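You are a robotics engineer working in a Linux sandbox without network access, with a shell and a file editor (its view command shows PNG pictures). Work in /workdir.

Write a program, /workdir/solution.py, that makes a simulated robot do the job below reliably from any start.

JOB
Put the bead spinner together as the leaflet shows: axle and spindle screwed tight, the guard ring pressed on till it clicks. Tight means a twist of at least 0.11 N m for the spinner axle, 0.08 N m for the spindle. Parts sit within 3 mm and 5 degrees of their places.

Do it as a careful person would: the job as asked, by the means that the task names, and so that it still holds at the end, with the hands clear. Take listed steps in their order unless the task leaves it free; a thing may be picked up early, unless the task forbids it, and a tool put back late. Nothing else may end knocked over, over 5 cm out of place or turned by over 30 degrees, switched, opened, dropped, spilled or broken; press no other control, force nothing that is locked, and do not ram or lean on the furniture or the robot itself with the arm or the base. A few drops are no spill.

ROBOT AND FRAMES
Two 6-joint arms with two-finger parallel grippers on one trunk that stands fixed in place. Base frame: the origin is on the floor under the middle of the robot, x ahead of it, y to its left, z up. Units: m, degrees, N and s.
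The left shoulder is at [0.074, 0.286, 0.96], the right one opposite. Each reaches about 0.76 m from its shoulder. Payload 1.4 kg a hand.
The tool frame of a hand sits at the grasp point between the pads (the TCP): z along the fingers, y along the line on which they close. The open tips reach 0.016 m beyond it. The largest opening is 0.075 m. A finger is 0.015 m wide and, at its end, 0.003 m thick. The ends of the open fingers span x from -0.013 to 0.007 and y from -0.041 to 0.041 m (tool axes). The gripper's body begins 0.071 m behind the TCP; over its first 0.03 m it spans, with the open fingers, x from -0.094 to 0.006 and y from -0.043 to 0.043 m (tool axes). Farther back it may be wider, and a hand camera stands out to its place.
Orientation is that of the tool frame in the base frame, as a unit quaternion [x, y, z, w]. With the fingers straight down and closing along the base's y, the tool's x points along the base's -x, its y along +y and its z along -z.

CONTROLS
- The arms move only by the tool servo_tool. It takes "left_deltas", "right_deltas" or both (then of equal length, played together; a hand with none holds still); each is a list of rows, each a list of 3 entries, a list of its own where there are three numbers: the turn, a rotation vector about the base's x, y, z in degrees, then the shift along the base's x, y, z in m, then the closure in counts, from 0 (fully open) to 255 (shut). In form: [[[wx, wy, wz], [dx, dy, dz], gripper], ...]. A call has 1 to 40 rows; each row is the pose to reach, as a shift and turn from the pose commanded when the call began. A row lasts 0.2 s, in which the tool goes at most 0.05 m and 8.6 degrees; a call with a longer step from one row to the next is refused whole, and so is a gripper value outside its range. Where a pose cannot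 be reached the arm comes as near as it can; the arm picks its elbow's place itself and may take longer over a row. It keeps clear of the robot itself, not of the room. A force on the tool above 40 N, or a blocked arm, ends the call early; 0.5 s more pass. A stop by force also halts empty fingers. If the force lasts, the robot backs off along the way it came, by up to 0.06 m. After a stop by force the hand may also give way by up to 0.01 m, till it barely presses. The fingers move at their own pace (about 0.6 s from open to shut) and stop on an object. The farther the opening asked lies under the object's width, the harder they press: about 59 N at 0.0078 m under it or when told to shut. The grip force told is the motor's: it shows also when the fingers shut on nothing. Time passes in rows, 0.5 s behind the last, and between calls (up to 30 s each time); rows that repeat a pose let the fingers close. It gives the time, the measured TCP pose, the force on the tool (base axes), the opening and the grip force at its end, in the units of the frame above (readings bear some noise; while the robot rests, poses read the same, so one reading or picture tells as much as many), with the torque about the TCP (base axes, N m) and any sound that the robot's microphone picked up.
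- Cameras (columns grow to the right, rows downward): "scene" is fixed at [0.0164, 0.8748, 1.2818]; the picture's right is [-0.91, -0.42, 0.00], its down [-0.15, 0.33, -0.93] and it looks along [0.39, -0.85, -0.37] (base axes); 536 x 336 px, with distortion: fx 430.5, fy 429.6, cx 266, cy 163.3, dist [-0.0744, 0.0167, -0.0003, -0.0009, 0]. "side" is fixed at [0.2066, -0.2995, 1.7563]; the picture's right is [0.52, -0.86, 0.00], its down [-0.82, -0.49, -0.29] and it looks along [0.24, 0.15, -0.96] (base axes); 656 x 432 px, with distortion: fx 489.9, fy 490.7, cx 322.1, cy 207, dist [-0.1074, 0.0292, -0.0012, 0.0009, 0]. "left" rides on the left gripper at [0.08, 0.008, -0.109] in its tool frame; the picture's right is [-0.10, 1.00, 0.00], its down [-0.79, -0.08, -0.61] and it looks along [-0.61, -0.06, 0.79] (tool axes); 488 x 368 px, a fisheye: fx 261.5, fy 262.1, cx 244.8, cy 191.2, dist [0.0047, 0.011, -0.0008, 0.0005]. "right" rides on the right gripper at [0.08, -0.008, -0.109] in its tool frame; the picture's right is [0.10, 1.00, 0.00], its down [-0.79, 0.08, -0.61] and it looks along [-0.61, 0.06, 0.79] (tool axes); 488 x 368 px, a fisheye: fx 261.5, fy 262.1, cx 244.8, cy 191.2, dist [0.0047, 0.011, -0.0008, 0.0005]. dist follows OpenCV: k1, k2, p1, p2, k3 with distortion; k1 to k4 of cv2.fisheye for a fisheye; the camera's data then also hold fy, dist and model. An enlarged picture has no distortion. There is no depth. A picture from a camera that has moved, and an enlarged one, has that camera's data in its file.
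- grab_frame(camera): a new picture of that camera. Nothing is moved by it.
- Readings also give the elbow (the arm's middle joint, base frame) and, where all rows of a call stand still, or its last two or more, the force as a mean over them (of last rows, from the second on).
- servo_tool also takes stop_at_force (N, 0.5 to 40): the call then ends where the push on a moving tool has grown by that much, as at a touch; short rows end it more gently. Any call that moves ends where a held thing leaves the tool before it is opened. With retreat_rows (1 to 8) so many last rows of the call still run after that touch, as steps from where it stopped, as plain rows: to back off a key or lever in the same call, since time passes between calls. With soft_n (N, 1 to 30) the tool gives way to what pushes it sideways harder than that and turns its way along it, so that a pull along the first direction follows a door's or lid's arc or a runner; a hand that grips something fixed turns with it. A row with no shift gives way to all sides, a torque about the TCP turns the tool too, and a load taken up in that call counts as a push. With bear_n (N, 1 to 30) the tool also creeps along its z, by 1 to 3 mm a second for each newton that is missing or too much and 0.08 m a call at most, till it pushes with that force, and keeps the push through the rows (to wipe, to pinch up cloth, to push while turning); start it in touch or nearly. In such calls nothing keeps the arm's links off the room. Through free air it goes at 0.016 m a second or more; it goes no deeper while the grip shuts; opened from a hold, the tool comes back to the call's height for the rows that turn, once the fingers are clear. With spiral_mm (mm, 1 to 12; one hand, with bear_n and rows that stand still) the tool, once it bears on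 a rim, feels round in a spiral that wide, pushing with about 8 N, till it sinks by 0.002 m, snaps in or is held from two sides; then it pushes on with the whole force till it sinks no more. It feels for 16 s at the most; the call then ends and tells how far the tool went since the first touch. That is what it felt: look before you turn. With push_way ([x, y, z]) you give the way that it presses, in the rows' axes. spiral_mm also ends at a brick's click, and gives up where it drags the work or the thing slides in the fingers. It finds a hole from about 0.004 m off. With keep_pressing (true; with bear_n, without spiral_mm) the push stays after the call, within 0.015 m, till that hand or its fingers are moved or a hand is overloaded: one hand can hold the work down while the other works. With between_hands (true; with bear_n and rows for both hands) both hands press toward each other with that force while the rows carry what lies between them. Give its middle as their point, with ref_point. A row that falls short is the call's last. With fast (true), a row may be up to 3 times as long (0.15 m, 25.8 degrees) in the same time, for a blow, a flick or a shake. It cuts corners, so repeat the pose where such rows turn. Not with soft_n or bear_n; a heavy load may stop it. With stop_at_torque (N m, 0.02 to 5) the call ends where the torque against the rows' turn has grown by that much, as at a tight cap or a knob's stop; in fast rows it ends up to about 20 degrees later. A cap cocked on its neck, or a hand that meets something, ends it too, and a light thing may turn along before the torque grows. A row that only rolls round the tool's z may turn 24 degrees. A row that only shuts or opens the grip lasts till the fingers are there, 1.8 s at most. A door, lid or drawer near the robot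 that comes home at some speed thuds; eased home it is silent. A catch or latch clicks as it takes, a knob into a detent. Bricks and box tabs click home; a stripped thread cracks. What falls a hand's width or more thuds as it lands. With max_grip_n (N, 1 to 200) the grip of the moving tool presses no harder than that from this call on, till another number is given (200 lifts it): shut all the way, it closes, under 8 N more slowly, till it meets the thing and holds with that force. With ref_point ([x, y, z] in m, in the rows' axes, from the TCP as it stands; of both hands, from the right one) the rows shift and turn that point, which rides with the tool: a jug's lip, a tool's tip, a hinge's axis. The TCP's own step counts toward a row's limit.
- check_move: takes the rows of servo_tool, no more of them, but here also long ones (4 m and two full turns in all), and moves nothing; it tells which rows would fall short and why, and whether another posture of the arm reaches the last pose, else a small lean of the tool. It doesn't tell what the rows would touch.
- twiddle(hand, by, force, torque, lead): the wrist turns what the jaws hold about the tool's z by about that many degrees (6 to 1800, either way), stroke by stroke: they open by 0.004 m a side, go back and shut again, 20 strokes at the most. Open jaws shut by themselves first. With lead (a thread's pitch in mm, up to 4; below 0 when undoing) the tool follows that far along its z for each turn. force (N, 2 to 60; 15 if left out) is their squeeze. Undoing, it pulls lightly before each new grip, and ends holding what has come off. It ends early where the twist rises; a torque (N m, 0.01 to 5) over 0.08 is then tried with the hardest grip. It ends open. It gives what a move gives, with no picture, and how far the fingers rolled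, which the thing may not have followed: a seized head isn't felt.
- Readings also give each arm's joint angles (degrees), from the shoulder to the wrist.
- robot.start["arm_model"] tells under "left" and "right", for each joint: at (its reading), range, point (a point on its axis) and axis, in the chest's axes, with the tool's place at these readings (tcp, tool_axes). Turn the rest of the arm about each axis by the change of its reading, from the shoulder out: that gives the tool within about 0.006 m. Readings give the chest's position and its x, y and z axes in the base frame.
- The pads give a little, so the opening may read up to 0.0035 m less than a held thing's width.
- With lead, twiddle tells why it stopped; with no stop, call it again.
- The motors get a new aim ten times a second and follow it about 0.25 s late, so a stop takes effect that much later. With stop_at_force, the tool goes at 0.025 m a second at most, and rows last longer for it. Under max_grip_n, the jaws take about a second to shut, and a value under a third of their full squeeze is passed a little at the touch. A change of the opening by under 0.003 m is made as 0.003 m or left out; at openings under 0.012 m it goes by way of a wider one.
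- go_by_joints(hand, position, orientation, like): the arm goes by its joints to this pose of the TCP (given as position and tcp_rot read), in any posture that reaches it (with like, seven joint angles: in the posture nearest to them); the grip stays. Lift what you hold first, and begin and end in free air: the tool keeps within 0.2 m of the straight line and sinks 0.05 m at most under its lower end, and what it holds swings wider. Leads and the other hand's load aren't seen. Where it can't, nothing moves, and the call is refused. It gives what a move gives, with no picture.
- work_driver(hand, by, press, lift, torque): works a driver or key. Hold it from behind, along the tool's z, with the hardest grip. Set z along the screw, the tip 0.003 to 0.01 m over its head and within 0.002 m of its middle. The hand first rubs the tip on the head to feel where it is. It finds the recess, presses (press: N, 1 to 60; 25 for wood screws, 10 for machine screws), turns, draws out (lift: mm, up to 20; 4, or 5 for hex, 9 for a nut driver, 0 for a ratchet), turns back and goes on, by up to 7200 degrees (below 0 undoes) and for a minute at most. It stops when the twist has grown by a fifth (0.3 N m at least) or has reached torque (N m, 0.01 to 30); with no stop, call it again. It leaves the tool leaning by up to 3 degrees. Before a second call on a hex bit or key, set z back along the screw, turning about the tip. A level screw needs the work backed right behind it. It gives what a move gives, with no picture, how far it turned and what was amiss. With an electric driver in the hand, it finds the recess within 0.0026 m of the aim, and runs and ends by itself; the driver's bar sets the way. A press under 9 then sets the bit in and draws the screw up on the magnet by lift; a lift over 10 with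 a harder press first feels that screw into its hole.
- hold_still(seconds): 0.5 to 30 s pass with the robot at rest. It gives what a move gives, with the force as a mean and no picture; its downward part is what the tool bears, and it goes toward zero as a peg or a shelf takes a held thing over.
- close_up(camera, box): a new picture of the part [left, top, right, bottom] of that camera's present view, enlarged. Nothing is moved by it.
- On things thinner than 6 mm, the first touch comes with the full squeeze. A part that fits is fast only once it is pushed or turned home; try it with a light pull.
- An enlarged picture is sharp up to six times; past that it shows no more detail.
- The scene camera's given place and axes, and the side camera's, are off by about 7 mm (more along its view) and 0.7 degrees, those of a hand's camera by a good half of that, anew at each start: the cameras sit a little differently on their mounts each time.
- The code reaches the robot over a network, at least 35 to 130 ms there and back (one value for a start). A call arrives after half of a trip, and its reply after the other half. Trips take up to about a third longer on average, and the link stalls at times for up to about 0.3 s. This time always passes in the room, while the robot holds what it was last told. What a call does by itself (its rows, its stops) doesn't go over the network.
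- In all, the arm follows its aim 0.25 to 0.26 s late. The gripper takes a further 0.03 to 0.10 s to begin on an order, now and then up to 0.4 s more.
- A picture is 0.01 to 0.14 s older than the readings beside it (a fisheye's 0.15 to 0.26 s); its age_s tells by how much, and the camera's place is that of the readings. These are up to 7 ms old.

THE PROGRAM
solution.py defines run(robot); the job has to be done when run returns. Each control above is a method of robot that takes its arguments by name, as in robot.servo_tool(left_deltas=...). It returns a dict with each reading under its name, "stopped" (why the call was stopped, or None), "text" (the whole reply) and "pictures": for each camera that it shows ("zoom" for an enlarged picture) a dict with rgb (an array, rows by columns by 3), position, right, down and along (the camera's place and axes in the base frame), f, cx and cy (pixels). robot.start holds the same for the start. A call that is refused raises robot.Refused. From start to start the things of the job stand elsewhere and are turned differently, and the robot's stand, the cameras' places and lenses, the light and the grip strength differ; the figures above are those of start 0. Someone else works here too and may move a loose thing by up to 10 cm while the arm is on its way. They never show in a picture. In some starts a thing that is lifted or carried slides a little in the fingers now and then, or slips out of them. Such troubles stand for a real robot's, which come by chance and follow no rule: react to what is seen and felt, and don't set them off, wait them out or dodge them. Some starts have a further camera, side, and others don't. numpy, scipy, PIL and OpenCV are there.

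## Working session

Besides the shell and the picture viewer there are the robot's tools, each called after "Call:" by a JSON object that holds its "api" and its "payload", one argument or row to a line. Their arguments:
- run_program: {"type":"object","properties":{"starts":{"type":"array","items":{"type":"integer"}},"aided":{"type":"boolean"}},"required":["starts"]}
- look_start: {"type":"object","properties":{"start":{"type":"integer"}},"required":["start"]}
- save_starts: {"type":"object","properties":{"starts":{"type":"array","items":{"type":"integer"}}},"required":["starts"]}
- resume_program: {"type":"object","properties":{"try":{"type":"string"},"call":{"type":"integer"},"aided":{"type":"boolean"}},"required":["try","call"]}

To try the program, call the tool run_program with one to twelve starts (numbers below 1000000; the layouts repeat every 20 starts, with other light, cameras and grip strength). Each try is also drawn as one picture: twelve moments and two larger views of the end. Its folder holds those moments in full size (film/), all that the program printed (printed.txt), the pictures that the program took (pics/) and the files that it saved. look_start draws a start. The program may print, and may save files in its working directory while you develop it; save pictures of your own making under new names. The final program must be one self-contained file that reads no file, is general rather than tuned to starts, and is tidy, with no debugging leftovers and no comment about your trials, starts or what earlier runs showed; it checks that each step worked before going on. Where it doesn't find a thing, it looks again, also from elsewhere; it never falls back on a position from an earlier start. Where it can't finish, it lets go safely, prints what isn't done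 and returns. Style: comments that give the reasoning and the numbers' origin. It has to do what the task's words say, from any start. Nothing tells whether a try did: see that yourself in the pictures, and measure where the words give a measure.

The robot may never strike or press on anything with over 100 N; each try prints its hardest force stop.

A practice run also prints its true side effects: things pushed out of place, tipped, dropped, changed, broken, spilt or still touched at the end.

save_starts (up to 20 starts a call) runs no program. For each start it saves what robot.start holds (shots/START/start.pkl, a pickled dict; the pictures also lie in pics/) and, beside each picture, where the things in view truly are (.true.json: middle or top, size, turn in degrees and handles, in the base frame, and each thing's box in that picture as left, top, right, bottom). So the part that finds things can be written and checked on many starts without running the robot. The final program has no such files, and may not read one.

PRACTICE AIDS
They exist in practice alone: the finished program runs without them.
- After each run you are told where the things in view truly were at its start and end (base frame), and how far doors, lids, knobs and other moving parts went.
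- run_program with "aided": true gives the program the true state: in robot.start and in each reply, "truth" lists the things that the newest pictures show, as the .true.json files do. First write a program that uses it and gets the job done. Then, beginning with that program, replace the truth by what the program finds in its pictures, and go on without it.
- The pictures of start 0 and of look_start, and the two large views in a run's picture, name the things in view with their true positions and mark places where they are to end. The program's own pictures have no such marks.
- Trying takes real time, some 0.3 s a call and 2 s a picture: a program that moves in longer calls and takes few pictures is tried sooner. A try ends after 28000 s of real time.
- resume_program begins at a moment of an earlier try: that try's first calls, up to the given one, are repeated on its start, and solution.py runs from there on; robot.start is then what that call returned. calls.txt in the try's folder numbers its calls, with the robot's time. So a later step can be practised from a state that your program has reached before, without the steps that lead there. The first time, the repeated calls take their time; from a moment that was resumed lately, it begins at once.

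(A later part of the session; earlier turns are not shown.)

```bash
cd /workdir; cat src/e_finding.py src/f_bench.py
```

```text
# ---------------------------------------------------------------- finding things on the table

def plan_grid(cell):
    """The part of the table's plane that the arms can work on."""
    return np.stack(np.meshgrid(np.arange(0.15, 0.78, cell), np.arange(-0.6, 0.46, cell), TABLE,
                                indexing="ij"), -1)[:, :, 0]


CELL = 2 * MM
PLAN = plan_grid(CELL)


def resting(shape, tilt=0, level=0):
    """A shape over the origin, tipped toward +x, that rests so many mm above the table."""
    r = rot(Y, tilt)
    low = (shape.surface(CELL)[0] @ r[2]).min()
    return pose((TABLE + level * MM - low) * Z - r @ shape.middle * [1, 1, 0], r)


def squared(shape, place):
    """A turned part's pose without the roll about its own axis, which no picture shows: a
    standing one is set upright, and a lying one gets its x downward."""
    if isinstance(shape, Block):
        return pose(place[:3, 3], rot(Z, bearing_of(place[:3, 0])))
    axis = place[:3, 2]
    r = np.eye(3) if axis[2] > 0.9 else rot(Z, bearing_of(axis)) @ rot(Y, angle(axis, Z))
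    return pose(carry(place, shape.middle) - r @ shape.middle, r)


def stencils(shape, rest):
    """For each colour of a resting shape, a filter that answers to that colour where the shape
    has it from above, and to its lack around the shape; and the mean height of what shows."""
    p, colours = shape.surface(CELL / 2)
    p = carry(rest, p)
    order, half = np.argsort(p[:, 2]), int(shape.size / 2 / CELL) + 6
    top = np.full((2 * half + 1,) * 2, -1)
    top[tuple(np.round(p[order, :2] / CELL).astype(int).T + half)] = order
    away = distance_transform_edt(top < 0)
    around = (away > 1.5) & (away < 4.5)
    masks = {colour: (top >= 0) & (colours[top] == colour) for colour in set(colours)}
    return ({colour: np.float32(mask / mask.sum() - 0.8 * around / around.sum())
             for colour, mask in masks.items() if mask.sum() > 15}, p[top[top >= 0], 2].mean())


def sightings(view, shape, rest, others, count=3):
    """The likeliest places of a shape that rests so, by its colours, as (score, pose)."""
    filters, level = stencils(shape, rest)
    uv, mask = view.pixels(PLAN + (level - TABLE) * Z), view.without(others)
    maps = {colour: sample(np.float32(likeness(view.features, colour) * mask), uv, cv2.BORDER_CONSTANT)
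            for colour in filters}
    headings = [0] if isinstance(shape, Lathe) and rest[2, 2] > 0.9 else range(0, 360, 12)
    scores = []
    for heading in headings:
        scores.append(0)
        for colour, kernel in filters.items():
            spin = cv2.getRotationMatrix2D((len(kernel) // 2,) * 2, heading, 1)
            scores[-1] += cv2.filter2D(maps[colour], -1, cv2.warpAffine(kernel, spin, kernel.shape))
    best, found = np.max(scores, axis=0) / len(filters), []
    for _ in range(count):
        i, j = np.unravel_index(best.argmax(), best.shape)
        if best[i, j] < 0.12:
            break
        heading = headings[np.argmax([score[i, j] for score in scores])]
        found.append((best[i, j], pose(PLAN[i, j] * [1, 1, 0], rot(Z, heading)) @ rest))
        best[np.linalg.norm(PLAN - PLAN[i, j], axis=2) < 0.6 * shape.size] = 0
    return found


def rest_spread(shape, place, shift, rise):
    """How far off a resting part may be: mostly along the table, and in its heading."""
    upright = isinstance(shape, Lathe) and place[2, 2] > 0.9
    return spread([shift, shift, rise], [1, 1, 0.01 if upright else min(8, 2 * shift / MM)])


def search(views, shape, rests, others=(), rise=2 * MM):
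    """The best fit of a shape in any of the views, with its merit; None if nothing is like it."""
    seen = [(score, place, view) for view in views for rest in rests
            for score, place in sightings(view, shape, rest, others)]
    fits = []
    for score, place, view in sorted(seen, key=lambda s: -s[0])[:8]:
        fit = Fit(view, shape, place, rest_spread(shape, place, 4 * MM + rise, rise))
        fit.merit = (fit.support + score) / 2 * ramp(fit.count, 8, 24)
        fits.append(fit)
    return max(fits, key=lambda fit: fit.merit, default=None)


def clutter(views, known):
    """Points on whatever else stands on the table, and the table's front and left edges.

    Space is free where some view sees the green top through it. What is never seen free counts
    as 85 mm high, like the tallest parts of the other kit, and rises toward the middle of a wide
    patch as a leaning leaflet does."""
    cell, heights = 6 * MM, np.arange(0, 0.09, 0.01)
    grid = plan_grid(cell)
    free = np.zeros((len(heights), *grid.shape[:2]), bool)
    for view in views:
        green = (likeness(view.features, "table") > 0.3) & (view.rgb[..., 1] > 25)
        clear = cv2.erode(np.float32(green | (view.without(known) == 0)), np.ones((4, 4)))
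        near = np.linalg.norm(grid - view.camera[:3, 3], axis=2) < 0.56
        for layer, height in zip(free, heights):
            layer |= near & (sample(clear, view.pixels(grid + height * Z), cv2.BORDER_CONSTANT) > 0.5)
    top = grid[cv2.morphologyEx(np.uint8(free[0]), cv2.MORPH_OPEN, np.ones((5, 5))) > 0]
    front, left = np.percentile(top[:, 0], 1), np.percentile(top[:, 1], 99.5)
    tall = np.maximum(0.085, 1.3 * cell * distance_transform_edt(~free[0]))
    height = np.where(free.any(0), heights[free.argmax(0)], tall)
    height *= (grid[..., 0] > front + 0.02) & (grid[..., 1] < left - 0.02)
    height = cv2.dilate(height, np.ones((3, 3)))       # views that disagree eat into a thing
    lowest_beside = cv2.erode(height, np.ones((3, 3)))
    points = [grid[(z <= height) & (z > lowest_beside - cell) & (height > 0)] + z * Z
              for z in np.arange(cell, 0.27, cell)]
    return np.vstack(points), front, left


# ---------------------------------------------------------------- the kit, and ways to hold it

def grip(point, lean, pad):
    """A part's pose in the tool frame when that point of the pads lies on this point of the part
    (both in mm) and the fingers lean so far from the part's axis."""
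    return inv(pose(np.array(point) * MM, leaning(0, lean)) @ pose(-np.array(pad) * MM))


class Part:
    """A part of the kit, with its seat in the foot's frame (mm), the ways (tilt, level) in which
    it may rest, and the grips (with their width in mm) in which it can be put in."""

    def __init__(self, name, shape, seat, rests, width, grips, waist=None):
        self.name, self.shape, self.seat = name, shape, np.array(seat) * MM
        self.rests = [resting(shape, *rest) for rest in rests]
        self.width, self.grips = width * MM, grips
        self.opening = min(self.width + 18 * MM, 0.052)
        self.waist = waist             # height and width (mm) at which to take it when it lies
        self.bulk = shape.surface(4 * MM)[0]
        self.place, self.mounted = None, False


def kit():
    """The parts in the leaflet's order. Levels: 25 on the rack's pegs, 20.5 on the foot."""
    def bearing(name, seat):
        # On the bare table only the very ends of the fingers can take it.
        return Part(name, BEARING, (-23, 0, seat), [(0, 25), (0, 0), (0, 15)], 22,
                    [grip((0, 0, 3.5), lean, (1, 0, 11)) for lean in (0, 10, 20, 30, 40)]
                    + [grip((0, 0, 5), lean, (2, 0, 14)) for lean in (0, 15, 30)])

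    # Axle and spindle lie on the table, so they are taken across and end up in level fingers.
    axle = Part("axle", AXLE, (-23, 0, 11.5), [(90, 0), (105, 0), (90, 20.5)], 7,
                [grip((0, 0, 40), lean, (0, 0, 9)) for lean in (64, 67, 70)], (14.4, 26))
    sleeve = Part("sleeve", SLEEVE, (-23, 0, 40.5), [(0, 25), (0, 0), (90, 0), (90, 20.5)], 14,
                  [grip((0, 0, 10), lean, (1, 0, 11)) for lean in (0, 10, 20, 30, 40)]
                  + [grip((0, 0, 8), 68, (0, 0, 12))], (8, 14))
    bowl = Part("bowl", BOWL, (-23, 0, 34), [(0, 0)], 34,
                [grip((0, 0, 40), lean, (0, 0, 8)) for lean in (5, 15, 25, 35, 45)])
    ring = Part("guard ring", RING, (-23, 0, 62), [(0, 0)], 3.6,
                [grip((0, side * 37.7, 15.5), lean, (3.5, 0, 17.5))
                 for side in (1, -1) for lean in (5, 15, 25, 35, 45)])
    spindle = Part("spindle", SPINDLE, (-23, 0, 82), [(97, 0), (97, 20.5)], 12.8,
                   [grip((0, 0, 50), lean, (0, 0, 11.5)) for lean in (70, 73, 76)], (36, 13.6))
    needle = Part("needle", NEEDLE, (63, 0, 4), [(0, 4), (90, 0), (90, 20.5)], 12,
                  [grip((0, 0, 32), lean, (0, 0, 9)) for lean in (45, 55)], (25, 12))
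    needle.bulk = np.vstack([needle.bulk, line(0.046 * Z, 0.103 * Z, X, 4 * MM)[0],
                             circle(0.097 * Z, 0.02, 4 * MM)[0]])
    return axle, bearing("first bearing", 33.5), sleeve, bearing("second bearing", 56.5), bowl, \
        ring, spindle, needle


# ---------------------------------------------------------------- choosing poses

@functools.cache
def gripper(opening):
    """Points on the fingers, the gripper's body, the wrist and the camera, in the tool frame."""
    plate = np.array([(x, y, z) for z in np.linspace(FINGER_Z[0], TIP, 17)
                      for sweep_x in [np.interp(z, FINGER_Z, FINGER_SWEEP)]
                      for x in np.linspace(sweep_x, FINGER_EDGE, int((FINGER_EDGE - sweep_x) / 0.006) + 2)
                      for y in (0, np.interp(z, FINGER_Z, FINGER_BACK))]) + opening / 2 * Y
    solids = [((-0.094, -0.045, -0.14), (0.006, 0.045, -0.066)),
              ((-0.08, -0.035, -0.2), (-0.01, 0.035, -0.14)),
              ((0.006, -0.022, -0.124), (0.094, 0.022, -0.094))]
    return np.vstack([plate, plate * [1, -1, 1]] + [box(*np.array(s), 0.012) for s in solids])


class Space:
    """What is in the way, as a cloud of points."""

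    # The front of the robot's own platform, with the margin that the robot keeps from it.
    PLATFORM = box(np.array([0.16, -0.44, 0.72]), np.array([0.175, 0.44, 0.84]), 8 * MM)
    FAR = 0.03

    def __init__(self, clouds):
        self.tree = cKDTree(np.vstack([self.PLATFORM, *clouds]))

    def distance(self, points):
        return min(self.FAR, self.tree.query(points, distance_upper_bound=self.FAR)[0].min())

    def clearance(self, tool, opening):
        """How far the hand stays from things and from the table, which the tips may come near."""
        points = gripper(round(opening, 3))
        placed = carry(tool, points)
        over_table = (placed[:, 2] - TABLE + 3 * MM * (points[:, 2] > 0.008)).min()
        return over_table if over_table < 4 * MM else min(over_table, self.distance(placed))

    def cost(self, side, tool, opening, rise=0.0):
        """What speaks against a pose and the way up from it: joints near their limits, and things
        near the hand. Points are about 4 mm apart, so anything nearer may be touching."""
        room = joint_room(side, tool)
        if room > 2 and rise:
            room = min(room, joint_room(side, raised(tool, rise)) + 3)
        gap = self.clearance(tool, opening) if room > 2 else 0
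        if gap < 4 * MM:
            return np.inf
        return np.exp((2 - room) / 10) + 1.5 * np.exp((4 * MM - gap) / (5 * MM))

    def ways(self, side, place, held, opening, rise=0.0, turns=range(-180, 180, 10)):
        """(cost, tool pose) for a part at a place in one grip, all round the part's axis."""
        tools = [place @ pose(r=rot(Z, turn)) @ inv(held) for turn in turns]
        return [(self.cost(side, tool, opening, rise), tool) for tool in tools]

    def longest_stroke(self, sides, place, grips, opening, most, rise=0.04):
        """The best clockwise stroke about a standing part: (side, first tool pose, degrees)."""
        strokes = []
        for side, held in itertools.product(sides, grips):
            costs, tools = zip(*self.ways(side, place, held, opening, rise))
            for first, steps in itertools.product(range(len(costs)), range(3, most // 10 + 1)):
                if steps <= first:
                    strokes.append((max(costs[first - steps:first + 1]) + 1.2 * most / (10 * steps),
                                    side, tools[first], 10 * steps))
        return cheapest(strokes, "no arm has room to turn it")


def cheapest(options, lack=None):
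    """The option whose first entry, its cost, is least; Trouble or None if none is possible."""
    best = min(options, key=lambda option: option[0], default=[np.inf])
    if np.isfinite(best[0]):
        return best
    if lack:
        raise Trouble(lack)


def lookout(side, point, turn=0, distance=0.33):
    """A tool pose from which a point shows in the half of the picture that the fingers leave free."""
    for lean in range(0, 60, 5):
        r = leaning(bearing_of(point - ARM_BASE[side]) + turn, lean)
        tool = pose(point - r @ ([0.08, 0, -0.109] + distance * rot(Y, -19) @ Z), r)
        if joint_room(side, tool) > 5 and tool[0, 3] > 0.2:
            return tool


PARKED = {"left": pose([0.22, 0.42, 0.98], leaning(30, 0)),
          "right": pose([0.22, -0.42, 0.98], leaning(-30, 0))}
```

```bash
cd /workdir; cat dev/lab.py dev/y1.py dev/t2.py dev/off.py dev/t5.py mk.sh ov.sh; cat tr.py
```

```text
# ---- development helpers
import pickle,time
np.set_printoptions(precision=2,suppress=True,linewidth=170)
LOG=[]
def overlay(fits,scale=1,gamma=0.8,view=None):
    v=view or fits[0].view;im=cv2.resize((255*(v.lens['rgb']/255.)**gamma).astype(np.uint8),None,fx=scale,fy=scale,interpolation=cv2.INTER_CUBIC)
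    for k,f in enumerate(fits):
        p,uv,n,c=f.outline()
        if len(p)<2: continue
        g,ok=f.edges(uv,n,c,3)
        for u,o,gg in zip(uv,ok,g):
            x,y=(int(round(t)) for t in (u+.5)*scale-.5)
            cv2.rectangle(im,(x,y),(x+1,y+1),(0,255,255) if o and abs(gg)<1.3 else (255,0,255),-1)
        cv2.putText(im,'%.2f/%d'%(f.support,f.count),(30,28+14*k),0,0.45,(255,255,0),1)
    return im
NPIC=[0]
def keep(im,tag=''):
    im=np.ascontiguousarray(im);cv2.putText(im,tag,(30,14),0,0.45,(255,255,0),1);cv2.imwrite('o%03d.jpg'%NPIC[0],im[...,::-1]);NPIC[0]+=1
def mm(d): return np.round(np.array(d)*([1e3]*3+[1]*3)[:len(d)],2)
class Spy:
    """wraps the robot: remembers truths and texts"""
    def __init__(s,robot): SPY[:]=[s];s._r=robot;s.start=robot.start;s.Refused=robot.Refused;s.truth={};s._see(robot.start);s.f=open('replies.txt','w');s.t=robot.start.get('t',0)
    def _see(s,r):
        seen={}
        for t in r.get('truth') or []: seen.setdefault(t['name'],[]).append(t)
        s.truth.update(seen);s.seen=seen
    def __getattr__(s,n):
        def call(**k):
            r=getattr(s._r,n)(**k)
            if r.get('truth'): s._see(r)
            s.t=r.get('t',s.t)
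            s.f.write('--- %s %s\n%s\n'%(n,{a:(b if 'deltas' not in a else (len(b),np.round(b[-1][0],1),np.round(np.array(b[-1][1])*1e3,1),b[-1][2])) for a,b in k.items()},r['text'][:1500]));s.f.flush()
            return r
        return call
def tpose(t): return pose([t['centre'][0],t['centre'][1],t['foot_top_z'][0]],rot(Z,t['yaw']))
def tell(robot,*names):
    for n in names:
        for t in robot.truth.get(n,[]): print('   T',n,t['centre'],'yaw',t['yaw'],'tilt',t['tilt'],t['foot_top_z'],'' if n in robot.seen else '(old)')
def aim_camera(h,point,heading,lean,dist):
    r=leaning(heading,lean);m=h.mount
    return pose(point-dist*(r@m[:3,2])-r@m[:3,3]+0*Z,r)
def look_foot(h,covers=(),shift=.008,turn=2.,view=None,tag='foot'):
    v=view or h.picture();c=h.calibration;f=Fit(v,FOOT,c.foot,c.foot_spread(h),covers=covers)
    g=difference(c.foot,f.pose)
    if f.support>.6: c.observe(h,f)
    print(' foot',h.side,'gap',mm(g),'sup %.2f/%d'%(f.support,f.count),'left',mm(difference(c.foot,f.pose)),'sd',mm(np.sqrt(np.diag(np.linalg.inv(f.information+f.prior)))))
    return f
def lying(shape,centre,heading,dip=0):
    r=rot(Z,heading)@rot(Y,90+dip);return pose(np.array(centre)-r@shape.middle,r)
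def relie(shape,p):
    a=p[:3,2];return lying(shape,carry(p,shape.middle),bearing_of(a),np.degrees(np.arcsin(-a[2])))
def arm_dir(side,p): return bearing_of(p-ARM_BASE[side])
def calib(robot,hands,cal):
    cal.foot_is_near(tpose(robot.truth['spinner foot'][0]));F=cal.foot[:3,3]
    for h in hands:
        a=arm_dir(h.side,F)
        for hd,ln,up in((0,15,.17),(-40,30,.13),(40,30,.13)):
            r=leaning(a+hd,ln);T=pose(F+up*Z-(.03+ln*.001)*rot(Z,a+hd)@X,r)
            if joint_room(h.side,T)<3: print('skip');continue
            h.swing_to(T);v=h.picture();h.find_mount(v.lens);v.mount=h.mount;f=look_foot(h,shift=.02,turn=4,view=v);keep(overlay([f]))
        if len(hands)>1: park(h)
def park(h): h.swing_to(pose([.22,.42*-ARM_SIGN[h.side],.98],leaning(-30*ARM_SIGN[h.side],0)))
def said(h,tag=''):
    t=[l for l in h.reply['text'].split('\n') if not l.startswith(('left_','right_','chest','t:','left joints','right joints'))]
    print(tag,'t',h.reply['t'],'p',mm(h.tool[:3,3]),'F',h.force,'Tq',h.reply[h.side+'_wrist_torque'],'w',h.opening,'g',h.reply[h.side+'_grip_force'],h.reply['stopped'] or '',' | '.join(t))
def dump(name,robot,cal,hands,**k):
    robot.f.flush();n=open('replies.txt').read().count('\n--- ')+1
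    pickle.dump(dict(cal=cal.__dict__,start=robot.start,truth=robot.truth,hands={h.side:{a:b for a,b in h.__dict__.items() if a not in('robot','calibration')} for h in hands},k=k),open('/workdir/st_%s.pkl'%name,'wb'));open('dumps.txt','a').write('%s call %d t %s\n'%(name,n,robot.t))
def undump(name,robot):
    d=pickle.load(open('/workdir/st_%s.pkl'%name,'rb'));now=robot.start;robot=Spy(robot);robot.start=d['start'];robot.truth=d['truth'];cal=Calibration();cal.__dict__.update(d['cal']);H={}
    for s,hd in d['hands'].items():
        h=Hand.__new__(Hand);h.__dict__.update(hd);h.robot=robot;h.calibration=cal;H[s]=h
    return robot,cal,H['left'],H['right'],d['k']

_Fit=Fit;FITLOG=[]
class Fit(_Fit):
    def __init__(s,view,shape,guess,spread,covers=()):
        _Fit.__init__(s,view,shape,guess,spread,covers)
        nm=lambda sh:next((k for k,v in globals().items() if v is sh and k.isupper()),None)
        if nm(shape) and SPY:
            with open('fits.pkl','ab') as f: pickle.dump(dict(lens=view.lens,tint=view.tint,tool=view.tool,mount=view.mount,opening=view.opening,shape=nm(shape),guess=guess,spread=spread,covers=[(nm(a),b) for a,b in covers],pose=s.pose,support=s.support,truth=SPY[0].seen),f)
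SPY=[]
def sounds(h): return [l for l in h.reply['text'].split('\n') if not l.startswith(('left_','right_','chest','t:','left joints','right joints'))]
def wrench(h,point):
    """force and torque that the tool puts on the world, from the lead of the aims"""
    t=h.tool;P=pose(point);J=np.array([difference(P,chain(h.side,h.joints+.01*e)[0]@inv(t)@P)*100 for e in np.eye(6)]);J[:,:3]*=180/np.pi
    return np.linalg.solve(J,np.radians(h.aim-h.read-h.sag-h.slack)*h.STIFFNESS)
_follow=Hand.follow
def _logged(s,path,rest=1,push=None,at=np.zeros(3),**o):
    a=dict(side=s.side,read0=s.read.copy(),aim0=s.aim.copy(),wanted0=s.wanted.copy(),sag=s.sag.copy(),push0=s.push.copy(),n=len(path),touch=push is not None,path=np.array([joints_for(s.side,t) if joints_for(s.side,t) is not None else np.zeros(6) for t in path])-s.calibration.error(s.side))
    _follow(s,path,rest,push,at,**o);a.update(read=s.read.copy(),aim=s.aim.copy(),wanted=s.wanted.copy(),slack=s.slack.copy(),opening=s.opening,text='reach' in s.reply['text'])
    with open('moves.pkl','ab') as f: pickle.dump(a,f)
Hand.follow=_logged
def lookout(side, point, turn, distance=0.32):
    for lean in range(5,60,5):
        r=leaning(arm_dir(side,point)+turn,lean)
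        t=pose(point-r@(np.array([.08,0,-.109])+distance*rot(Y,-25)@Z),r)
        if joint_room(side,t)>6 and t[0,3]>.24: return t
def run(robot):
    robot=Spy(robot);cal=Calibration();H={s:Hand(robot,s,cal) for s in('left','right')};D=[]
    def shot(h,tag):
        v=h.picture();h.find_mount(v.lens)
        D.append(dict(side=h.side,tag=tag,lens={k:x for k,x in v.lens.items()},read=h.read.copy(),opening=h.opening,mount=h.mount,given=h.given_mount,tint=h.tint,ms=h.mount_support))
    park(H['right']);h=H['left']
    h.swing_to(pose([.34,.06,1.02],leaning(-20,8)));shot(h,'over')
    F=tpose(robot.truth['spinner foot'][0])[:3,3]
    for s in('left','right'):
        h=H[s];k=-ARM_SIGN[s]
        for dx,dy,turn in((-.06,.18,0),(-.06,.07,35),(-.03,0,-30)):
            t=lookout(s,F+[dx,k*dy,0],k*turn)
            if t is None: print('none',s,dy);continue
            h.swing_to(t);shot(h,'survey')
        if s=='left': park(h)
    pickle.dump(dict(views=D,truth=robot.truth),open('survey.pkl','wb'));print(robot.t,[round(d['ms'],2) for d in D])
exec(open('/workdir/dev/off.py').read())
import time
class FH:
    def __init__(s,side,cal): s.side,s.calibration,s.read=side,cal,None
    joints=Hand.joints;tool=Hand.tool
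def load(run):
    d=pickle.load(open(run+'/survey.pkl','rb'));cal=Calibration();H={s:FH(s,cal) for s in('left','right')};V=[];log=[]
    for i,e in enumerate(d['views']):
        h=H[e['side']]
        if h.read is not None: cal.joints_moved(h.side,abs(e['read']-h.read))
        h.read=e['read'];v=View(e['lens'],e['tint'],h.tool,e['mount'],e['opening'])
        if i==0:
            f=search([v],FOOT,[resting(FOOT)],rise=.008);log.append('m%.2f'%f.merit);cal.foot_is_near(f.pose)
        f=Fit(v,FOOT,cal.foot,cal.foot_spread(h));log.append('%.2f/%d'%(f.support,f.count))
        if f.support>.6: cal.observe(h,f)
        V.append((v,cal.foot))
    for v,F in V: v.tool=cal.foot@inv(F)@v.tool
    return [v for v,_ in V],cal,d['truth'],log
if __name__=='__main__':
  for s in sys.argv[2:]:
    V,cal,T,log=load('runs/%s_start%s'%(sys.argv[1],s));t=T['spinner foot'][0]
    print('start',s,'foot',mm(cal.foot[:2,3]-t['centre'][:2]),round(wrap(cal.state[26]-t['yaw']),1),*log);t0=time.time();out=[]
    for n,sh,rests in(('peg block',RACK,[(0,0)]),('spinner axle',AXLE,[(90,0),(105,0)]),('spindle',SPINDLE,[(97,0)]),('spinner bowl',BOWL,[(0,0)]),('guard ring',RING,[(0,0)]),('ball bearing',BEARING,[(0,25),(0,0)]),('spacer sleeve',SLEEVE,[(0,25),(0,0),(90,0)]),('beading needle',NEEDLE,[(0,4),(90,0)])):
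        f=search(V,sh,[resting(sh,*r) for r in rests])
        if f is None: out.append(n[-6:]+' NONE');continue
        c=carry(f.pose,sh.middle);e=min((c-np.array(t['centre']) for t in T[n]),key=np.linalg.norm)
        out.append('%s m%.2f s%.2f (%d,%d)%s'%(n[-5:],f.merit,f.support,*(e[:2]*1e3),' h%d t%d'%(bearing_of(f.pose[:3,2]),angle(f.pose[:3,2],Z)) if f.pose[2,2]<.9 else ''))
    print('   ',' | '.join(out),'%.0fs'%(time.time()-t0))
# offline helpers
import glob,sys,os,pickle
sys.path.insert(0,'/workdir');os.chdir('/workdir')
for f in sorted(glob.glob('/workdir/src/[a-z]_*.py'))+['/workdir/dev/lab.py','/workdir/dev/proto.py']: exec(compile(open(f).read(),f,'exec'))
from mont import mont
def records(path):
    out=[]
    for p in sorted(glob.glob(path)):
        with open(p,'rb') as f:
            while True:
                try: e=pickle.load(f);e['run']=p.split('/')[-2];out.append(e)
                except EOFError: break
    return out
def viewof(e): return View(e['lens'],e['tint'],e['tool'],e['mount'],e['opening'])
def profile(E,mk,x0,prior=2,show=None,iters=8):
    x=np.array(x0,float);n=len(x);F=[]
    for e in E: F.append(Fit(viewof(e),mk(*x),e['pose'],spread(.002,3),[(globals()[a],b) for a,b in e['covers']]))
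    for it in range(iters):
        A=np.zeros((n,n));bb=np.zeros(n)
        for f in F:
            f.shape=mk(*x);f.guess=f.pose;span=7 if it<iters/2 else 3;f.refine(span)
            p,uv,nn,c=f.outline();g,ok=f.edges(uv,nn,c,span);w=ok/(1+(g/(span/3))**2);sl=f.slopes(p,uv,nn);Jp=np.zeros((len(p),n))
            for j in range(n):
                xx=x.copy();xx[j]+=.05;f.shape=mk(*xx);u2=f.outline()[1];d=u2[None]-uv[:,None];k=(d**2).sum(2).argmin(1)
                dd=(d[np.arange(len(p)),k]*nn).sum(1);Jp[:,j]=np.where(abs(dd)<1.2,dd/.05,0)
            f.shape=mk(*x)
            W=np.sqrt(w)[:,None];Q=np.linalg.solve((sl*W).T@(sl*W)+np.diag([1,1,1,.3,.3,.3]),(sl*W).T@np.c_[Jp*W,g*W[:,0]]);Rr=np.c_[Jp*W,g*W[:,0]]-(sl*W)@Q
            A+=Rr[:,:-1].T@Rr[:,:-1];bb+=Rr[:,:-1].T@Rr[:,-1]
        x+=np.linalg.solve(A+prior*np.eye(n),bb-prior*(x-x0))
    for f in F: f.shape=mk(*x);f.refine(3)
    print(np.round(x,2),'sd',np.round(np.sqrt(np.diag(np.linalg.inv(A+prior*np.eye(n)))),2),[round(float(f.support),2) for f in F])
    return x,F
__name__='x';exec(open('/workdir/dev/t2.py').read())
def plan_pic(P,T=None,extra=()):
    im=np.zeros((330,550,3),np.uint8);ij=lambda p:(np.int32((.46-p[...,1])/.002),np.int32((.78-p[...,0])/.002))
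    for p in P[np.argsort(P[:,2])]:
        j,i=ij(p);c=cv2.applyColorMap(np.uint8([[min(255,(p[2]-TABLE)*2200+30)]]),cv2.COLORMAP_JET)[0,0][::-1];im[max(0,i-1):i+2,max(0,j-1):j+2]=c
    for n,ts in (T or {}).items():
        for t in ts:
            j,i=ij(np.array(t['centre']));cv2.circle(im,(int(j),int(i)),3,(255,255,255),-1)
    return im
if 1:
  ims=[]
  for s in sys.argv[2:]:
    V,cal,T,log=load('runs/%s_start%s'%(sys.argv[1],s));known=[(FOOT,cal.foot)]
    for sh,rests in((RACK,[(0,0)]),(BOWL,[(0,0)]),(RING,[(0,0)]),(AXLE,[(90,0),(105,0)]),(SPINDLE,[(97,0)])):
        f=search(V[1:],sh,[resting(sh,*r) for r in rests],known);known.append((sh,squared(sh,f.pose)))
    r=known[1][1];r=r if r[0,0]>0 else r@pose(r=rot(Z,180))
    for sh,x,z in((BEARING,-90,25),(SLEEVE,-48,25),(BEARING,-6,25),(NEEDLE,81,4)): known.append((sh,pose(carry(r,[x*MM,0,z*MM]))))
    P,front,left=clutter(V,known);print(s,len(P),round(front,3),round(left,3));im=plan_pic(P,T)
    cv2.line(im,(0,int((.78-front)/.002)),(550,int((.78-front)/.002)),(0,255,0));ims.append(im)
  mont(ims,'v/a.png',3,1)
#!/bin/bash
cd /workdir; cat src/[a-z]_*.py dev/lab.py "$@" > solution.py; python -c "import ast;ast.parse(open('solution.py').read())"
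#!/bin/bash
# ov.sh run out cols scale idx...
cd /workdir; d=$(ls -d runs/$1* | head -1); o=$2; c=$3; s=$4; shift 4
python mont.py v/$o.png $c $s $(for i in "$@"; do printf "$d/o%03d.jpg " $i; done) >/dev/null
import pickle,json,glob
for s in range(20):
    st=pickle.load(open(f'shots/{s}/start.pkl','rb'))
    th={}
    print('---',s,list(st['pictures'].keys()), st['left_position'],st['right_position'], st['chest position'], st['chest axes'][0])
    seen=[]
    for f in glob.glob(f'shots/{s}/pics/*.true.json'):
        for t in json.load(open(f))['things']:
            k=(t['name'],tuple(t['centre']))
            if k not in th: th[k]=t
    for k,t in sorted(th.items()):
        if any(n in k[0] for n in ['spin','bear','spacer','needle','guard']):
            print('   ',t['name'],t['centre'],t['size'],t['yaw'],t['tilt'],t['foot_top_z'])
    print('    others:',sorted(set(k[0] for k in th if not any(n in k[0] for n in ['spin','bear','spacer','needle','guard']))))
```

View /workdir/start0/pics/000_side.png

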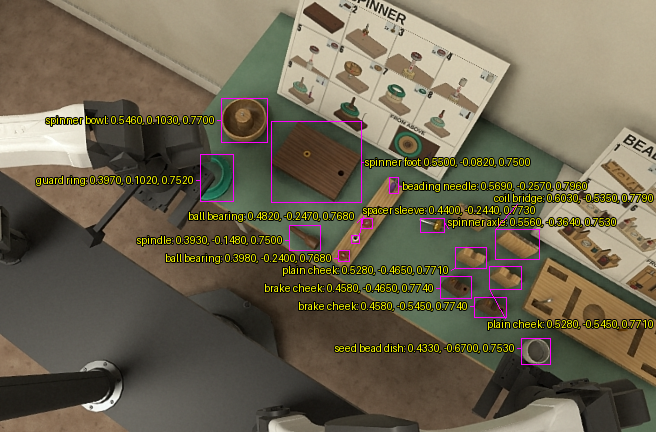

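```bash
cd /workdir; ls v pics runs | head -150
```

```text
pics:

runs:
002_start0
003_start0
004_start10
004_start16
005_start10
006_start0
007_start4
008_start2
009_start22
009_start31
010_start10
011_start10
012_start10
013_start10
014_start11
014_start2
015_start10
016_start10
017_start10
018_start10
019_start10
020_start10
021_start10
022_start10
023_start10
024_start10
025_start10
026_start10
027_start10
028_start10
029_start10
030_start10
031_start10
032_start10
033_start0
033_start1
033_start2
033_start3
033_start4
033_start5
033_start6
033_start7
033_start8
033_start9

v:
a.png
a1.png
a2.png
a3.png
body.pkl
c0.png
c1.png
cal.pkl
cal_004_start10.png
cal_004_start16.png
f1.png
f2.png
f3.png
f4.png
g.png
id.png
leaf.png
o.png
p1.png
pr.png
starts0.png
starts1.png
```

View /workdir/v/leaf.png

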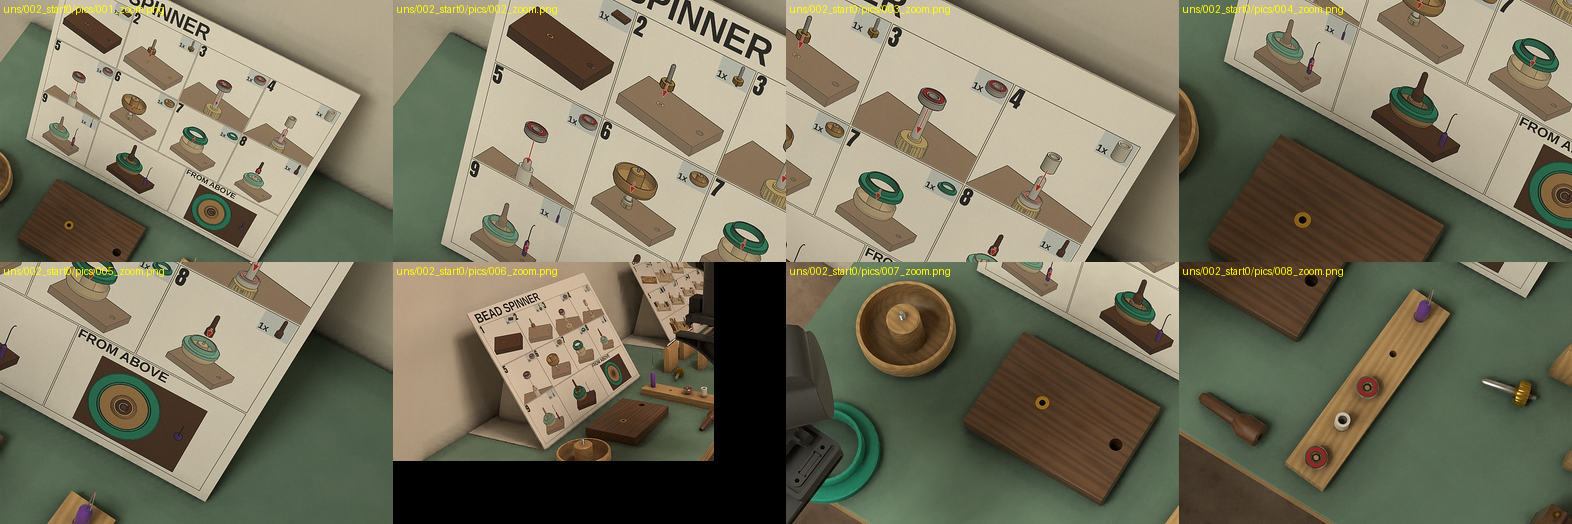

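```bash
cd /workdir; for i in 8 9 10 11 12 13; do echo "#### x$i"; cat dev/x$i.py; done; cat dev/proto.py
```

```text
#### x8
def run(robot):
    robot,cal,L,R,k=undump('s13',robot)
    hole=carry(cal.foot,INSERT);a=arm_dir('right',hole);LEAN=35
    def at(hd,h): 
        r=leaning(hd,LEAN);return pose(carry(cal.foot,INSERT)+h*Z-r@[0,0,.009],r)
    hit=0
    for i in range(8):
        R.shut(60);c=carry(cal.foot,INSERT);tq=[];F=3 if hit==0 else 8;n=0
        for j in range(25):
            R.follow(arc(R.meant,c,-20 if hit==0 else -2),push=-F*Z,at=np.array([0,0,.009]));lag=difference(R.tool,R.meant);tq.append((round(float(lag[5]),1),R.reply['right_wrist_torque'][2]))
            if lag[5]<-1.3: n+=1
            if n>=(1 if hit==0 else 6) or (hit==0 and j==4): break
        print(i,tq,mm(lag[:3]),R.force,R.opening,R.reply['right_grip_force'],[l for l in R.reply['text'].split('\n') if 'sound' in l or 'heard' in l])
        hit+=n>0
        R.follow([R.tool]*3,push=np.zeros(3));R.open(.025)
        R.follow(arc(R.meant,c,wrap(a+50-bearing_of(R.meant[:3,2])),turn_step=7));cal.foot_may_have_moved(.003,5)
        v=R.picture();f=Fit(v,FOOT,cal.foot,cal.foot_spread(R));cal.observe(R,f);t=robot.truth['spinner axle'][0];u=robot.truth['spinner foot'][0];print('    ',t['centre'],t['yaw'],t['tilt'],t['foot_top_z'],u['centre'],u['yaw'],round(f.support,2))
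        R.go(at(a+50,.033));dump('t%d'%i,robot,cal,[L,R])
        if hit==2: break
    keep(overlay([f]))
#### x9
def run(robot):
    robot,cal,L,R,k=undump('t2',robot)
    hole=carry(cal.foot,INSERT);a=arm_dir('right',hole);LEAN=35
    def at(hd,h): 
        r=leaning(hd,LEAN);return pose(carry(cal.foot,INSERT)+h*Z-r@[0.007,0,.016]-.002*rot(Z,hd)@X,r)
    R.open(.045);R.settle(at(a+30,.015));look_foot(R);R.settle(at(a+30,.003));dump('collar',robot,cal,[L,R])
    R.shut(60);c=carry(cal.foot,INSERT)+.006*Z;pt=carry(inv(R.tool),c);said(R)
    R.follow([R.meant]*2,push=-12*Z,at=pt)
    for j in range(26):
        R.follow(arc(R.meant,c,-2.5),push=-12*Z,at=pt);lag=difference(R.tool,R.meant);v=R.picture(c,.05)
        t=robot.truth['spinner axle'][0];u=robot.truth['spinner foot'][0]
        print(j,mm(lag),wrench(R,c)[[0,1,2,5]],R.reply['right_wrist_torque'][2],t['yaw'],u['yaw'],u['centre'][:2],*sounds(R))
    keep(v.lens['rgb'])
#### x10
def run(robot):
    robot,cal,L,R,k=undump('t2',robot)
    R.go(raised(R.meant,.07))
    for name,shape,p,mid,seat,LEAN in(('ball bearing',BEARING,[.304,-.276,.768],.0035,.022,8),('spacer sleeve',SLEEVE,[.346,-.275,.773],.010,.029,15),('ball bearing',BEARING,[.388,-.274,.768],.0035,.045,30)):
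        P=tstand(near(robot,name,p));tag=name[-7:]
        G=pick(R,shape,P,mid*Z,np.array([.001,0,.011]),0 if seat<.04 else 15,LEAN,shape.radius*2+.014,tag=tag)
        A=axle_pose(cal);hd=arm_dir('right',A[:3,3]);top=.054
        R.swing_to(placing(G,hd,LEAN,A[:3,3]+(top+.04)*Z));look_foot(R);A=axle_pose(cal)
        for up in(.02,.006):
            R.settle(placing(G,hd,LEAN,A[:3,3]+(top+up)*Z))
            f=zoomfit(R,shape,R.tool@G,spread(.0015,2),tag='held');G=inv(R.tool)@f.pose
            f=zoomfit(R,AXLE,A,spread(.002,[.5,.5,.01]),[(shape,R.tool@G)],tag='axle');A=pose(f.pose[:3,3])
        R.settle(placing(G,hd,LEAN,A[:3,3]+(top+.002)*Z),.0007);R.picture();tell(robot,name,'spinner axle');print('   est',mm((R.tool@G)[:3,3]),mm(A[:3,3]))
        for z in(top-.002,top-.007,seat+.003):
            if z<seat: continue
            R.follow(straight(R.meant,placing(G,hd,LEAN,A[:3,3]+z*Z),.003),push=-1*Z,at=G[:3,3]);print('   at',z,mm((R.tool@G)[:3,3]-A[:3,3]),R.force,*sounds(R))
        R.follow([R.tool]*2,push=np.zeros(3));R.open(shape.radius*2+.014);print(sounds(R));R.go(raised(R.tool,.05));v=R.picture(A[:3,3]+.03*Z,.04);keep(v.lens['rgb'])
        R.go(raised(R.meant,.04))
    tell(robot,name,'spacer sleeve','spinner axle','spinner foot');park(R);F=cal.foot[:3,3];a=arm_dir('left',F)
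    for hd,ln,up in((0,15,.17),(-40,30,.15),(40,30,.15)):
        r=leaning(a+hd,ln);T=pose(F+up*Z-(.03+ln*.001)*rot(Z,a+hd)@X,r)
        if joint_room('left',T)<3: print('skip');continue
        L.swing_to(T);v=L.picture();L.find_mount(v.lens);v.mount=L.mount;f=look_foot(L,view=v);keep(overlay([f]))
    dump('stack',robot,cal,[L,R])
#### x11
def run(robot):
    cal=Calibration();R=Hand(robot,'right',cal);L=Hand(robot,'left',cal);park(L)
    R.swing_to(pose([.40,-.25,.93],leaning(0,10)));now=chain('right',R.aim)[0];out=[];rng=np.random.default_rng(0);t0=time.time()
    for i in range(420):
        y=rng.uniform(-.45,.12);z=rng.choice([.76,.76,.8,.88]);lean=rng.choice([-25,0,15,30,45,67,85]);hd=arm_dir('right',np.array([.35,y,0]))+rng.uniform(-70,70)
        P=[pose([x,y,z],leaning(hd,lean)) for x in np.arange(.46,.1,-.01)]
        P=[p for p in P if joint_room('right',p)>0]
        if len(P)<3: continue
        rows=[[difference(now,p)[3:].tolist(),difference(now,p)[:3].tolist(),100] for p in P]
        try: r=robot.check_move(right_deltas=rows)
        except robot.Refused as e: print(e);continue
        out.append((P,r['text']))
        if i<4: print(y,z,lean,hd,len(P),r['text'][:600],list(r))
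    pickle.dump(out,open('/workdir/v/body.pkl','wb'));print(time.time()-t0,len(out))
#### x12
def run(robot):
    robot,cal,L,R,k=undump('stack',robot);h=L;LEAN=25
    P=tstand(robot.truth['spinner bowl'][0]);G=pick(h,BOWL,P,.040*Z,np.array([0,0,.008]),arm_dir('left',P[:3,3]),LEAN,.052,tag='bowl')
    A=axle_pose(cal);hd=arm_dir('left',A[:3,3]);top=.052
    h.swing_to(raised(h.meant,.05))
    h.swing_to(placing(G,hd,LEAN,A[:3,3]+(top+.07)*Z));print('room',joint_room('left',h.meant))
    f=zoomfit(h,BOWL,h.tool@G,spread(.0015,2),tag='held');G=inv(h.tool)@f.pose
    f=look_foot(h,[(STACK,A),(BOWL,h.tool@G)]);keep(overlay([f]));A=axle_pose(cal)
    h.settle(placing(G,hd,LEAN,A[:3,3]+(top+.065)*Z))
    f=zoomfit(h,STACK,A,spread(.002,[.5,.5,.01]),[(BOWL,h.tool@G)],tag='axle');A=pose(f.pose[:3,3])
    h.settle(placing(G,hd,LEAN,A[:3,3]+(top+.005)*Z),.0007);v=h.picture();f=Fit(v,FOOT,cal.foot,cal.foot_spread(h),[(BOWL,h.tool@G)]);keep(overlay([f]));print('foot',mm(difference(cal.foot,f.pose)))
    tell(robot,'spinner bowl','spinner axle');print('   est',mm((h.tool@G)[:3,3]),mm(A[:3,3]))
    dump('bowlhover',robot,cal,[L,R],G=G,A=A)
    for z in(top-.002,top-.007,top-.015,top-.025,top-.032):
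        h.follow(straight(h.meant,placing(G,hd,LEAN,A[:3,3]+z*Z),.003),push=-1*Z,at=G[:3,3]);d=(h.tool@G)[:3,3]-A[:3,3];print('   at',z,mm(d),h.force,*sounds(h))
        if d[2]-z>.005: break
    h.picture();tell(robot,'spinner bowl')
    h.follow([h.tool]*2,push=np.zeros(3));h.open(.052);print(sounds(h));h.go(raised(h.tool,.06));B=raised(A,.022)
    f=zoomfit(h,BOWL,B,spread([.002,.002,.004],[.7,.7,.01]),tag='on');tell(robot,'spinner bowl','spinner foot')
    dump('bowl',robot,cal,[L,R],B=f.pose)
#### x13
def run(robot):
    robot,cal,L,R,k=undump('bowl',robot);h=L;LEAN=25;B=pose(k['B'][:3,3])
    h.go(raised(h.meant,.03))
    P=tstand(robot.truth['guard ring'][0]);hd=arm_dir('left',P[:3,3]);side=rot(Z,hd)@Y
    G=pick(h,RING,P,.0155*Z+.038*side,np.array([.007,0,.016])*[.5,1,1]+[0,0,.0015],hd,LEAN,.022,tag='ring')
    hd=arm_dir('left',B[:3,3]);top=.0346
    h.swing_to(raised(h.meant,.05))
    h.swing_to(placing(G,hd,LEAN,B[:3,3]+(top+.06)*Z));print('room',joint_room('left',h.meant))
    for up in(.045,.012):
        h.settle(placing(G,hd,LEAN,B[:3,3]+(top+up)*Z))
        f=zoomfit(h,RING,h.tool@G,spread(.0015,2),[(BOWL,B)],tag='held');G=inv(h.tool)@f.pose
        f=zoomfit(h,BOWL,B,spread(.002,[.5,.5,.01]),[(RING,h.tool@G)],tag='bowl');B=pose(f.pose[:3,3])
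    h.settle(placing(G,hd,LEAN,B[:3,3]+(top+.003)*Z),.0007);h.picture()
    tell(robot,'spinner bowl','guard ring');print('   est',mm((h.tool@G)[:3,3]),mm(B[:3,3]))
    for z in(top-.002,top-.005,top-.008):
        h.follow(straight(h.meant,placing(G,hd,LEAN,B[:3,3]+z*Z),.003),push=-1*Z,at=G[:3,3]);d=(h.tool@G)[:3,3]-B[:3,3];print('   at',z,mm(d),h.force,*sounds(h))
        h.picture();tell(robot,'guard ring')
        if d[2]-z>.003: break
    h.follow([h.tool]*2,push=np.zeros(3));h.open(.022);print(sounds(h));h.go(raised(h.tool,.06));Q=raised(B,.03)
    f=zoomfit(h,RING,Q,spread([.002,.002,.004],[2,2,.01]),[(BOWL,B)],tag='on');tell(robot,'guard ring','spinner bowl','spinner foot');print(mm(f.pose[:3,3]-B[:3,3]))
    dump('ring',robot,cal,[L,R],B=B,Q=f.pose)

def tstand(t): return pose([t['centre'][0],t['centre'][1],t['foot_top_z'][0]])
def near(robot,name,p): return min(robot.truth[name],key=lambda t:np.linalg.norm(np.array(t['centre'])-p))
def zoomfit(h,shape,P,sp,covers=(),tag='',r=None):
    v=h.picture(carry(P,shape.middle),r or shape.size*.75);f=Fit(v,shape,P,sp,covers)
    print('  ',tag,mm(difference(P,f.pose)),'sup %.2f/%d'%(f.support,f.count),'sd',mm(np.sqrt(np.diag(np.linalg.inv(f.information+f.prior)))));keep(overlay([f]),tag);return f
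def pick(h,shape,P,at,pad,hd,lean,width,squeeze=30,tag='',covers=()):
    def grasp(P): r=leaning(hd,lean);return pose(P[:3,3]+at-r@pad,r)
    print(tag,'room',joint_room(h.side,grasp(P)))
    h.swing_to(raised(grasp(P),.09));h.open(width)
    for up,sh in((.05,.006),(.02,.002)):
        h.settle(raised(grasp(P),up));f=zoomfit(h,shape,P,spread([sh,sh,.0015],[.7,.7,.01]),covers,tag);P=pose(f.pose[:3,3])
    T=grasp(P);h.settle(T,.0015,.006);print('   down',mm(difference(T,h.tool)));G=inv(h.tool)@P
    h.shut(squeeze);said(h,'   shut');h.go(raised(h.tool,.025),.006);said(h,'   up');h.go(raised(h.meant,.05))
    return G
def axle_pose(cal): return pose(carry(cal.foot,INSERT)-.009*Z)
def placing(G,hd,lean,p):
    r=leaning(hd,lean);r=swing(r@G[:3,2],Z)@r;return pose(p-r@G[:3,3],r)
```

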